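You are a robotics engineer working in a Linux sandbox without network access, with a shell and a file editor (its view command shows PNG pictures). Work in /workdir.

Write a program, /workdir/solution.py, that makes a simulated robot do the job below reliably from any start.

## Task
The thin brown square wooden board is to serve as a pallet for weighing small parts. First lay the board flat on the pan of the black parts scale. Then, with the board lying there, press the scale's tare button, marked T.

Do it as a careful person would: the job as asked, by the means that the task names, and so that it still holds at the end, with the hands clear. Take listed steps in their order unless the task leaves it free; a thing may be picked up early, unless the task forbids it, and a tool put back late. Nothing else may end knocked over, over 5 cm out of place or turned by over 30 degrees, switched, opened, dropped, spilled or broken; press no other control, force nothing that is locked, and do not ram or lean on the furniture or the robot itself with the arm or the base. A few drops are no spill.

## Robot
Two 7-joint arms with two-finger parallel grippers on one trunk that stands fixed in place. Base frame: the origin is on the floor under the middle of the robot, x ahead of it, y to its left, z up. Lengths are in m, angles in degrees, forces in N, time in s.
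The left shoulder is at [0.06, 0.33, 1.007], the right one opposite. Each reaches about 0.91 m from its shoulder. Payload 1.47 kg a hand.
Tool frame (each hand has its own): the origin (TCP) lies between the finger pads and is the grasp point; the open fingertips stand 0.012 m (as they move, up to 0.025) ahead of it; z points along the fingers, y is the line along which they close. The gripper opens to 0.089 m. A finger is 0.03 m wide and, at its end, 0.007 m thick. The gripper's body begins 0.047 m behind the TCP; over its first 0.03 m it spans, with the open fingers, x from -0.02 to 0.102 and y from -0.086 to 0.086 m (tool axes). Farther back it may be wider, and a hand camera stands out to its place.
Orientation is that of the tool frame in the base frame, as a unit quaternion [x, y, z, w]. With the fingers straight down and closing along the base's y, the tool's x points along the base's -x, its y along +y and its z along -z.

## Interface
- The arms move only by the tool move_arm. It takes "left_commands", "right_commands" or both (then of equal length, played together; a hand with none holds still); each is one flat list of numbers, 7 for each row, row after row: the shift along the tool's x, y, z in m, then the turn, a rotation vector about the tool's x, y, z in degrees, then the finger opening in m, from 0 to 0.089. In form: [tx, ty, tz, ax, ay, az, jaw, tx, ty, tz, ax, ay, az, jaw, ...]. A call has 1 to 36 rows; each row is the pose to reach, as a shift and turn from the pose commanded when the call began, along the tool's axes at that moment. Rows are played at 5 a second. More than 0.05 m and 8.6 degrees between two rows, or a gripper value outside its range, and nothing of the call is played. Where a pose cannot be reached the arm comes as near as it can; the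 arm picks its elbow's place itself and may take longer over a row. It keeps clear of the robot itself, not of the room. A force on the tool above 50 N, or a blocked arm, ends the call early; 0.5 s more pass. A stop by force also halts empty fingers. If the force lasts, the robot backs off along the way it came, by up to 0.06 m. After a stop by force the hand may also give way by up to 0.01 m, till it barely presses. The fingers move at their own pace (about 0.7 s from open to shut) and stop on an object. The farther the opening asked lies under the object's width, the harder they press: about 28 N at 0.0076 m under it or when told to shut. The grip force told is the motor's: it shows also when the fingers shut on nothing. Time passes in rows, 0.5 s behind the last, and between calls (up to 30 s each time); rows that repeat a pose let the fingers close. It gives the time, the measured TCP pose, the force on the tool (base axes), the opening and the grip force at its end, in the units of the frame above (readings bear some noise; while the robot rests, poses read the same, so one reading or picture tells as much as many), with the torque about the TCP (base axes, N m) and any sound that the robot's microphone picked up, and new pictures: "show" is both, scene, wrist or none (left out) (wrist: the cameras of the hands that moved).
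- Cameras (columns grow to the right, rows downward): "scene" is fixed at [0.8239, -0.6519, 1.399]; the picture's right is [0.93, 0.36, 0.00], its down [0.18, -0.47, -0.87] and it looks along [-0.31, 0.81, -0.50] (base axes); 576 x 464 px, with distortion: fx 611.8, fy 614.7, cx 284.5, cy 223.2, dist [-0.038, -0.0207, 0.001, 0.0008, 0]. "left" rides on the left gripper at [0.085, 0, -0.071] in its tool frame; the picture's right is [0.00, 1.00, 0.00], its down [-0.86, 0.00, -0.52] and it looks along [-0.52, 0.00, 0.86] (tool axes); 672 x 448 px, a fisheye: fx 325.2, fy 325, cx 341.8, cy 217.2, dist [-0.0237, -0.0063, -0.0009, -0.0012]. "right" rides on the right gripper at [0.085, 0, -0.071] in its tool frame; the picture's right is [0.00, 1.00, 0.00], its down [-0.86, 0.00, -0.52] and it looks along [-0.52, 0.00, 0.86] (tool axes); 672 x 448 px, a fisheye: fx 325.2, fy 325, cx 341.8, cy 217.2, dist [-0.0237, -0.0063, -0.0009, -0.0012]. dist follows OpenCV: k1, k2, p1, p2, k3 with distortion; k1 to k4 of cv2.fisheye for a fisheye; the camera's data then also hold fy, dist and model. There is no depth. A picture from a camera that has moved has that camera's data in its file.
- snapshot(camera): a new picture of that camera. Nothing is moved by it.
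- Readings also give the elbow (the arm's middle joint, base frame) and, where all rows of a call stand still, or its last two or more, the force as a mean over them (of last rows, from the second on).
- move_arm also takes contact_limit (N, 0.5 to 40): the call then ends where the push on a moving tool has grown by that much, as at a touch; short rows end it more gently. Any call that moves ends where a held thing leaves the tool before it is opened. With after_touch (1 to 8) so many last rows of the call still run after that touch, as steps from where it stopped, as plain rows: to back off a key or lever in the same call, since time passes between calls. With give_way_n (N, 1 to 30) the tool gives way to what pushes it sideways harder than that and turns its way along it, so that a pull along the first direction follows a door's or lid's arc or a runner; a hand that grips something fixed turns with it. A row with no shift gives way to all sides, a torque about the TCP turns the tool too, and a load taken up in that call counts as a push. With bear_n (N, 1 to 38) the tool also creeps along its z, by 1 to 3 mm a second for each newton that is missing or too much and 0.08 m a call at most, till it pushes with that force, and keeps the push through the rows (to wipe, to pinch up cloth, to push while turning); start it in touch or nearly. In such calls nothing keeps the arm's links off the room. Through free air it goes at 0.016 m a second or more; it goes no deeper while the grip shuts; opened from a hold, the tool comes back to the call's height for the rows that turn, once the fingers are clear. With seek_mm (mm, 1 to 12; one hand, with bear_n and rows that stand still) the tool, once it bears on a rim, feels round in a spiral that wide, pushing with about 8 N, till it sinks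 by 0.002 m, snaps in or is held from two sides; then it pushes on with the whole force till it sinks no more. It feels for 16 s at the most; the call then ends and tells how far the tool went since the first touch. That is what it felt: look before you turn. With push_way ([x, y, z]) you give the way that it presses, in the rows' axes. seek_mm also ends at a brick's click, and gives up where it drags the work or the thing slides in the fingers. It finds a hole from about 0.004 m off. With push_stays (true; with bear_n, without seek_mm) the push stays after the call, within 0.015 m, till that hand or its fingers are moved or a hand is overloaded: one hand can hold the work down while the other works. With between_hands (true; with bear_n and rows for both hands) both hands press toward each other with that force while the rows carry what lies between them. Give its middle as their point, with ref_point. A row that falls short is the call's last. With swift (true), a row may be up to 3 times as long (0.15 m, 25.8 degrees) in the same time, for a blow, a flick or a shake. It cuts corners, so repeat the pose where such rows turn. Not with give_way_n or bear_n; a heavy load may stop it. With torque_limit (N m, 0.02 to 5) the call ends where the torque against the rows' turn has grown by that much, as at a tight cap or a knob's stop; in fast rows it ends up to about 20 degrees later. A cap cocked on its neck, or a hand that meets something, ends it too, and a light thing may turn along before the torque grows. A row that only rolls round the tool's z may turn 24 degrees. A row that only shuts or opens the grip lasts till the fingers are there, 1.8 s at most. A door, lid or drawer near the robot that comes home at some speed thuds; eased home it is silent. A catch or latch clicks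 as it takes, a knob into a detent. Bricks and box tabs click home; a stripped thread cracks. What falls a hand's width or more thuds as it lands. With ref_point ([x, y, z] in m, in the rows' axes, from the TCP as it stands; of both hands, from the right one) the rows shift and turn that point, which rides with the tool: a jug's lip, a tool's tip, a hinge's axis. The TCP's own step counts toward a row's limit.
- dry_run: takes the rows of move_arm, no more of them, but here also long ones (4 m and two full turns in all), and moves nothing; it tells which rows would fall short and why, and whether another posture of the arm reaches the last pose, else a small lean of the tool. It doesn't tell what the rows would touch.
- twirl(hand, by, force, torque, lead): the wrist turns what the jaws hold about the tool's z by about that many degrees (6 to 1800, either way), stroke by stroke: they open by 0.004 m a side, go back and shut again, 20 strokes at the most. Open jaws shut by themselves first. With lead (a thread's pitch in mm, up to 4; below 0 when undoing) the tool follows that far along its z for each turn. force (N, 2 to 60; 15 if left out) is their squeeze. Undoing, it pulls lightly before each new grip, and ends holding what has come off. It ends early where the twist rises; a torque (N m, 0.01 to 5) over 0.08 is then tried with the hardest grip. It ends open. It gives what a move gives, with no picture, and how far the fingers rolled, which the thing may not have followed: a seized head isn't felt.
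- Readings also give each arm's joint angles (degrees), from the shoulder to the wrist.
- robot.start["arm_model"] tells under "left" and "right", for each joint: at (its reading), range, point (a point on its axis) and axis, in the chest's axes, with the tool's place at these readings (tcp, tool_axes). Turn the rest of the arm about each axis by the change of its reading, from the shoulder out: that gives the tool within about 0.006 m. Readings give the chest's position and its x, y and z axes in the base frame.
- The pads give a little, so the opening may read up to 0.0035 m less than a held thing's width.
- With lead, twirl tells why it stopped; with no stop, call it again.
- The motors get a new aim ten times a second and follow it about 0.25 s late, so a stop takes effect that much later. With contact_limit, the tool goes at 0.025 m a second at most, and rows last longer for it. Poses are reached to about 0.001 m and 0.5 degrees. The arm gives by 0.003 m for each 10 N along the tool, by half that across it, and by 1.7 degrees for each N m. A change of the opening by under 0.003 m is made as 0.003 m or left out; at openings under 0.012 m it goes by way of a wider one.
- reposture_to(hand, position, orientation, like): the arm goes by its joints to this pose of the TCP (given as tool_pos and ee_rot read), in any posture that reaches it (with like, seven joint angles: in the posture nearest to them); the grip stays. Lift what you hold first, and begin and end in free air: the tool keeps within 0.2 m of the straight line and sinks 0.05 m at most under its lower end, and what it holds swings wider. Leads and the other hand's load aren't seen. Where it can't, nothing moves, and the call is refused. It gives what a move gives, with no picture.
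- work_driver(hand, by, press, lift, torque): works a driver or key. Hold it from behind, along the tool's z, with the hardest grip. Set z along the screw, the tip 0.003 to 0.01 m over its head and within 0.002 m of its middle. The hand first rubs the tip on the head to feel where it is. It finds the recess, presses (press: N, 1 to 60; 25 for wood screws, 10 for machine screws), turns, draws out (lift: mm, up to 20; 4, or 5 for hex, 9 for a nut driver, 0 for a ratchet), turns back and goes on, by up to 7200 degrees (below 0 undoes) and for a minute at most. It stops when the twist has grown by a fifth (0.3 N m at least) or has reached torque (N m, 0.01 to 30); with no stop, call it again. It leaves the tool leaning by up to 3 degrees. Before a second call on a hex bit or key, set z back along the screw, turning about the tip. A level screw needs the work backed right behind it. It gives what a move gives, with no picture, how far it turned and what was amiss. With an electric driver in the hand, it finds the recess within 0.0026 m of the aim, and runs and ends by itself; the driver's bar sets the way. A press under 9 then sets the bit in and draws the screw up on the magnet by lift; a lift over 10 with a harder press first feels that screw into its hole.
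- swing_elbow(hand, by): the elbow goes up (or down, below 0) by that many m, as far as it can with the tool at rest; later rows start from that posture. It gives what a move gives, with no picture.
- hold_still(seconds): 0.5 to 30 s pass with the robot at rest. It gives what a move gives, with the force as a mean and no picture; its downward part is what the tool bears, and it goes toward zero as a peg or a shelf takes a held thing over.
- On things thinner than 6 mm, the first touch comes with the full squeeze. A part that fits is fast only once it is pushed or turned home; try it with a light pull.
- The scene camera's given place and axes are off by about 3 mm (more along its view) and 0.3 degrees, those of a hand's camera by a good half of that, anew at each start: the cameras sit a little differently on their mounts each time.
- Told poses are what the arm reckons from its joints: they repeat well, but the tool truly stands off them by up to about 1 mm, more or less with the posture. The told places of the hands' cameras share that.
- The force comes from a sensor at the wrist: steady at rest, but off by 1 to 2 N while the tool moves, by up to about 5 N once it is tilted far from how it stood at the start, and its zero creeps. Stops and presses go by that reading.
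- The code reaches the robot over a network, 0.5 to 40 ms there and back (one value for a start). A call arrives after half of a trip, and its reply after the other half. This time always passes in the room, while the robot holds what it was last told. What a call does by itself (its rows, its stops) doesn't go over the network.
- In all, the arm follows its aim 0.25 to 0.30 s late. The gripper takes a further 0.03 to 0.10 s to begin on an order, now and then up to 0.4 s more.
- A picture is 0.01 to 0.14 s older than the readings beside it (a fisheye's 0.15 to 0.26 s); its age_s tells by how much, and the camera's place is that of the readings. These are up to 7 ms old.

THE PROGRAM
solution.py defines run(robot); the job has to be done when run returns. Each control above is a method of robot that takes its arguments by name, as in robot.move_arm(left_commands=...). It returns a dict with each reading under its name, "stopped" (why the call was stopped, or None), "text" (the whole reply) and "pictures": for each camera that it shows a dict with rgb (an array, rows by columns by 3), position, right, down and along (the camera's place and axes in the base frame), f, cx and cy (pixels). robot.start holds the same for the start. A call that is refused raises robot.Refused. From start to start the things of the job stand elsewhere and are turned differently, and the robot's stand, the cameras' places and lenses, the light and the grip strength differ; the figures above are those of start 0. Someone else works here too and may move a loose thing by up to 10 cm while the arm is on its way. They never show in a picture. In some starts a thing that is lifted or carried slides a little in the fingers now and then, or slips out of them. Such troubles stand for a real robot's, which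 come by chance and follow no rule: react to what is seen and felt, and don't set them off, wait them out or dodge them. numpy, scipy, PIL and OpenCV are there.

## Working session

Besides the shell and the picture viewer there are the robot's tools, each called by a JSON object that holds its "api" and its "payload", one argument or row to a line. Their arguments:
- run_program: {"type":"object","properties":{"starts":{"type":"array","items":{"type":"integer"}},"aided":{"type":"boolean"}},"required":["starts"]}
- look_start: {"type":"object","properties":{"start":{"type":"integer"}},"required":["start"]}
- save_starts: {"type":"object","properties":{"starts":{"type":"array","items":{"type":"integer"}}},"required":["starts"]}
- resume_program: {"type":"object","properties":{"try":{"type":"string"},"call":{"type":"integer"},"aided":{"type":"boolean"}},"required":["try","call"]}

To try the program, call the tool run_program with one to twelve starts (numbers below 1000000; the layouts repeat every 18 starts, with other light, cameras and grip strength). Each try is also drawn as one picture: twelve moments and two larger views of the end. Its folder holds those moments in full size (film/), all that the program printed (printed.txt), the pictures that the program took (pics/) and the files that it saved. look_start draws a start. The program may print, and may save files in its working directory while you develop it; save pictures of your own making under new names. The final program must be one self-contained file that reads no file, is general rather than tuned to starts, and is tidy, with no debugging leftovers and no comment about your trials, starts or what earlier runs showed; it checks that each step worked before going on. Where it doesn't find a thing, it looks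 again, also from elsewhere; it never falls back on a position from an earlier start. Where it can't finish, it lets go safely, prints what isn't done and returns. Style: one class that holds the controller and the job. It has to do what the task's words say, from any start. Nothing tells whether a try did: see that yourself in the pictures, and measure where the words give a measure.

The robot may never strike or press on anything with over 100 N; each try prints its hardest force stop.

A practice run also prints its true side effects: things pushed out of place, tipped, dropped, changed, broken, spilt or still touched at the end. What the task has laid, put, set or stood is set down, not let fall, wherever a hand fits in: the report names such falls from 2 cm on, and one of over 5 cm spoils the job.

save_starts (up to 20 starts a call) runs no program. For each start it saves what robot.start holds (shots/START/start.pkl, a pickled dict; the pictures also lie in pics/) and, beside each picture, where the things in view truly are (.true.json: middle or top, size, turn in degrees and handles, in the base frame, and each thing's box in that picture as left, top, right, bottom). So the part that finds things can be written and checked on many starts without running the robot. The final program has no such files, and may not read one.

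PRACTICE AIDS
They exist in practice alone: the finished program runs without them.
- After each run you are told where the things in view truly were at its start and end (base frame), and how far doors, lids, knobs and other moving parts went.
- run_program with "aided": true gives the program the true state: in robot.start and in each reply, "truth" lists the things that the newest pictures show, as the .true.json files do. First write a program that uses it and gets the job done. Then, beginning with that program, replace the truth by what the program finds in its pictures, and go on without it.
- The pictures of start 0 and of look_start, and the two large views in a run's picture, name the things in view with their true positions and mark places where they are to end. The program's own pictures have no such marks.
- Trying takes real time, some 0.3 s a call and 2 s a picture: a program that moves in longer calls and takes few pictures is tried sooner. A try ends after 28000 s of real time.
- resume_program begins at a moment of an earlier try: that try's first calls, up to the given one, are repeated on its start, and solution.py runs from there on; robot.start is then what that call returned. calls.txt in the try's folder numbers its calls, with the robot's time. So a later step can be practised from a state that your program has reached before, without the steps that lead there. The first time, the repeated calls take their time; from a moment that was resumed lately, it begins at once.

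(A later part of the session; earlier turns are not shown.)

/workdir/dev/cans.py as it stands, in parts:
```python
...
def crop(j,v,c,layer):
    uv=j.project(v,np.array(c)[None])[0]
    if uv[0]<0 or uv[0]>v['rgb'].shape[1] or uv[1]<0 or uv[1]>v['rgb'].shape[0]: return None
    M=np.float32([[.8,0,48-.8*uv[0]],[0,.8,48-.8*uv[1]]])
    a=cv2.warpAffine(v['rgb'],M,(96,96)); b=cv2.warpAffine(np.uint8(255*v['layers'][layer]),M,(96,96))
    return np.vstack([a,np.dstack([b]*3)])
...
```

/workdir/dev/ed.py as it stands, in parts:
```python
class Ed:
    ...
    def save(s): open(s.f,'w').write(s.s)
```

View /workdir/dev/final_displays.png

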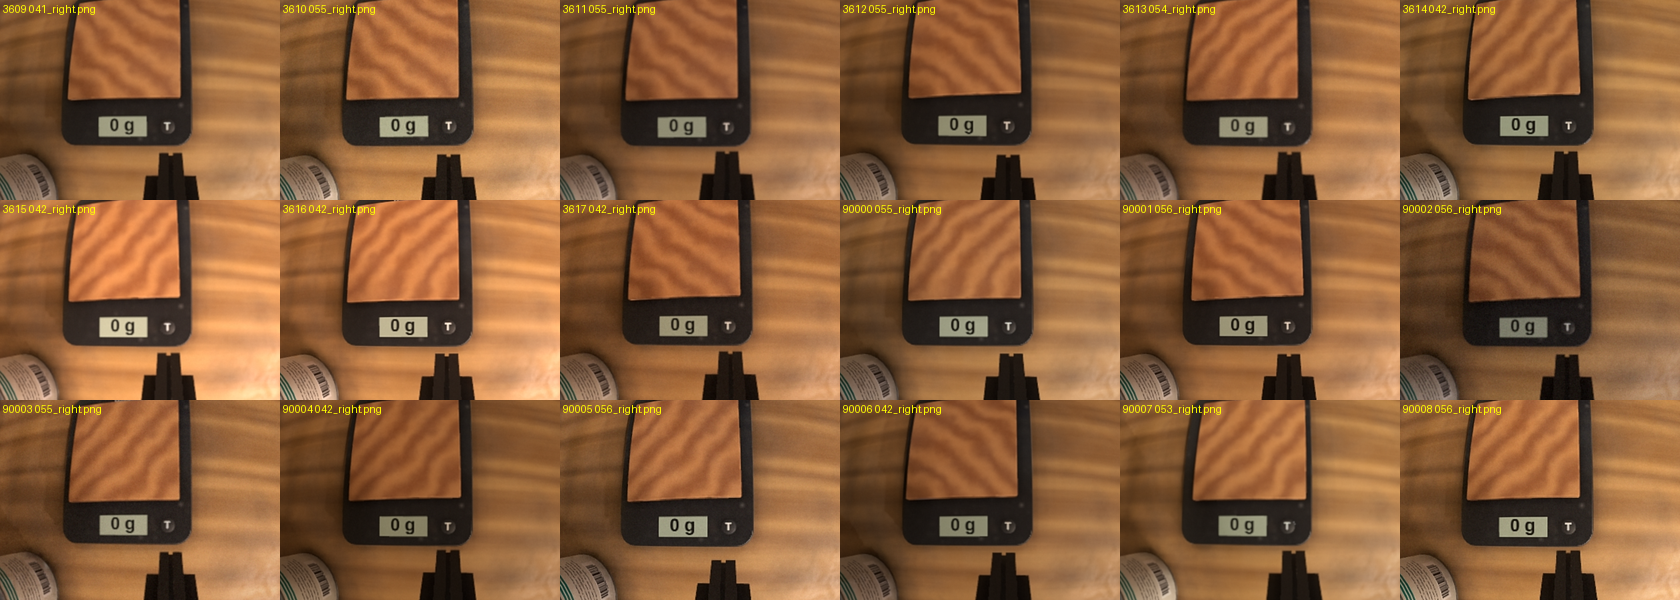

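View /workdir/runs/027_start90005/film.png

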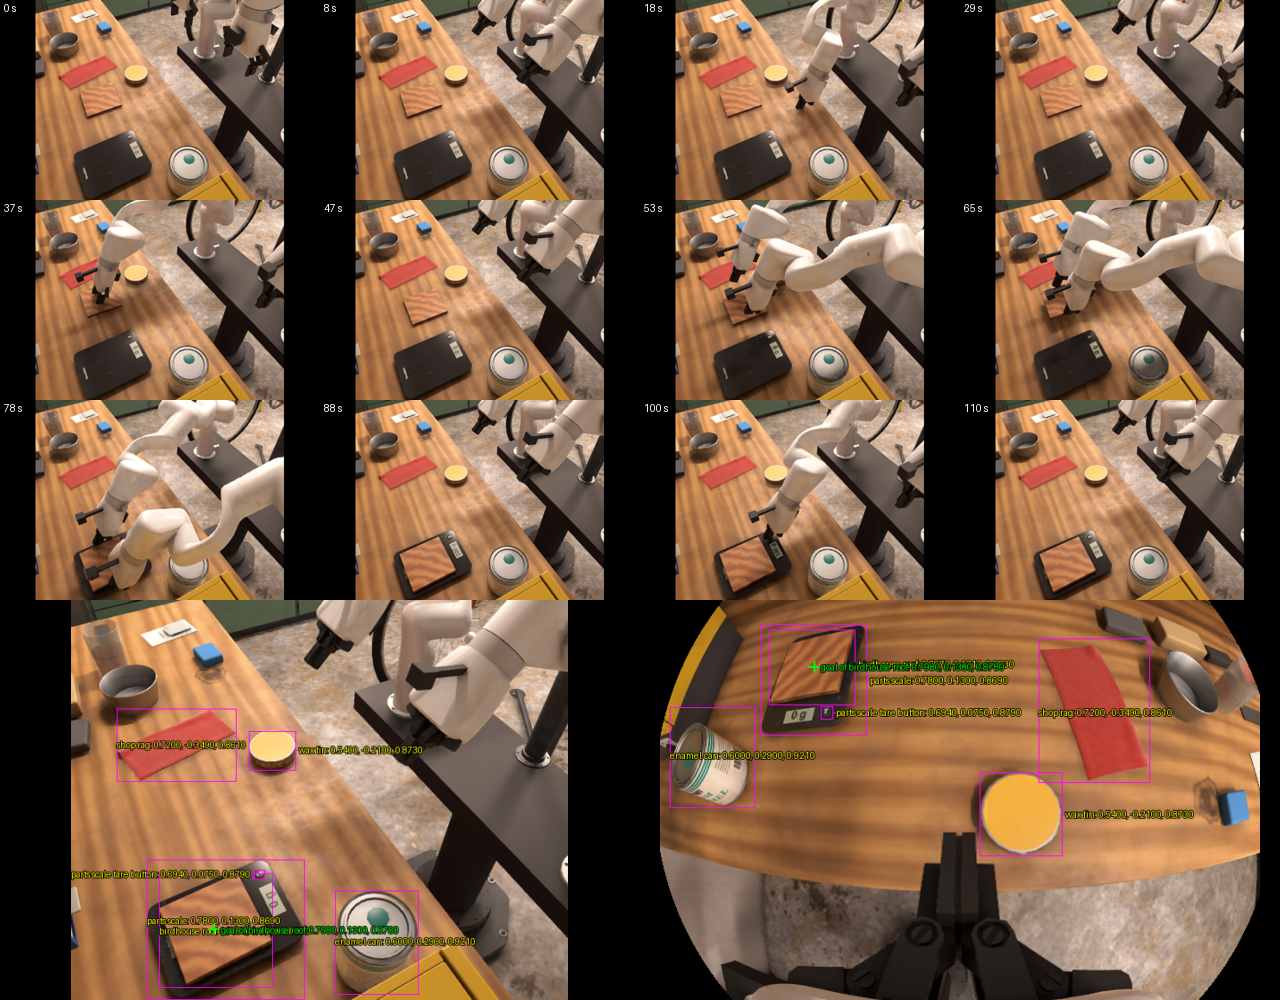

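```bash
cd /workdir; cmp solution.py dev/core.py && echo same; python - <<'E'
import glob,os,re
from PIL import Image,ImageDraw
ds=[d for d in sorted(glob.glob('runs/026_*')+glob.glob('runs/027_*')) if len(open(d+'/calls.txt').readlines())>40]
W,H=230,185
M=Image.new('RGB',(W*8,H*6))
for i,d in enumerate(ds):
    c=open(d+'/calls.txt').read()
    ps=sorted(glob.glob(d+'/pics/*_scene.png'))
    print(d,'reposture' in c,[os.path.basename(p)[:3] for p in ps])
    for k,p in enumerate(ps[2:6]):
        im=Image.open(p).convert('RGB').crop((0,80,440,434)).resize((W,H),Image.LANCZOS)
        ImageDraw.Draw(im).text((3,3),d.split('start')[1]+' '+os.path.basename(p)[:3],fill='cyan')
        M.paste(im,((i%2*4+k)*W,i//2*H))
M.save('dev/extra_rounds.png')
E
```

```text
same
runs/026_start3610 False ['000', '003', '010', '014', '023', '026', '029', '045']
runs/026_start3611 False ['000', '003', '010', '014', '023', '026', '029', '045']
runs/026_start3612 False ['000', '003', '010', '014', '023', '026', '029', '045']
runs/026_start3613 False ['000', '003', '009', '013', '022', '025', '028', '044']
runs/027_start90000 False ['000', '003', '010', '014', '023', '026', '029', '045']
runs/027_start90001 False ['000', '003', '010', '015', '024', '027', '030', '046']
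runs/027_start90002 False ['000', '003', '010', '015', '024', '027', '030', '046']
runs/027_start90003 False ['000', '003', '010', '014', '023', '026', '029', '045']
runs/027_start90005 False ['000', '003', '010', '015', '024', '027', '030', '046']
runs/027_start90007 True ['000', '003', '009', '012', '015', '017', '022', '025', '042']
runs/027_start90008 False ['000', '003', '010', '015', '024', '027', '030', '046']
```

View /workdir/dev/extra_rounds.png

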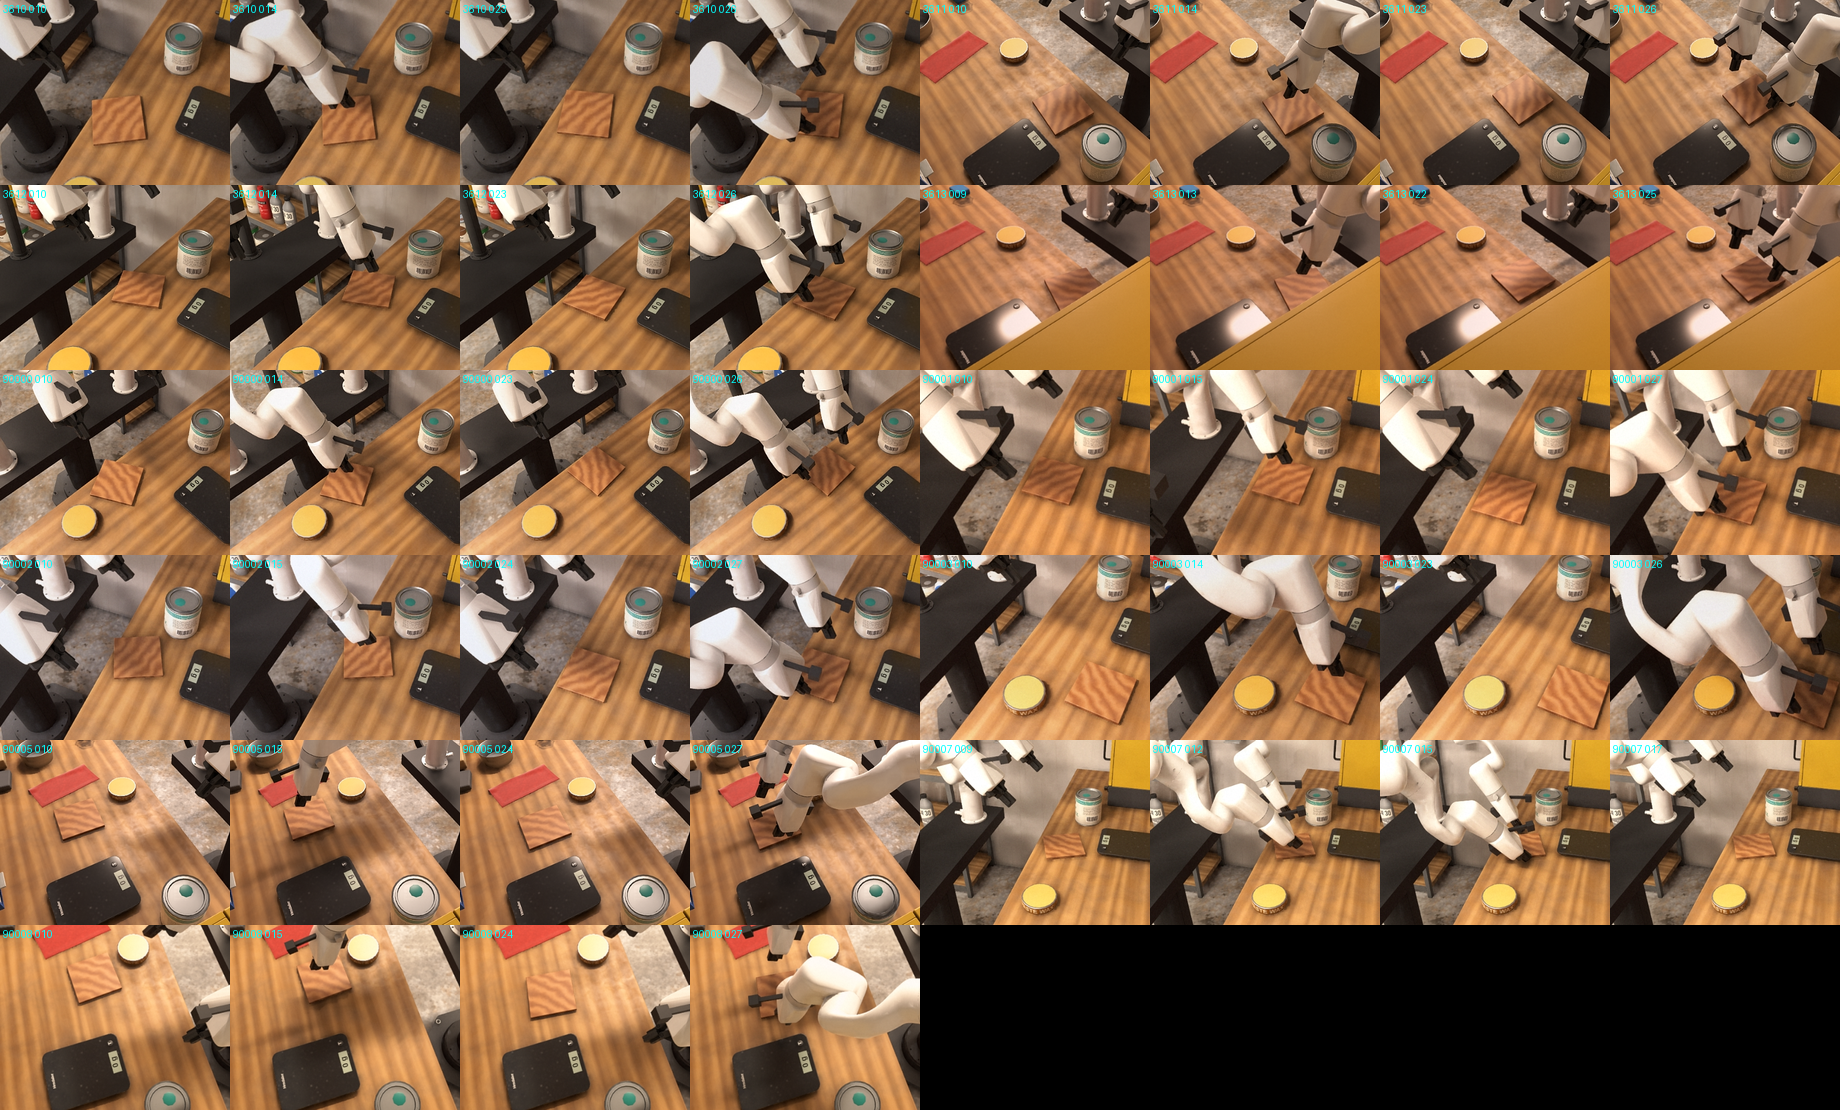

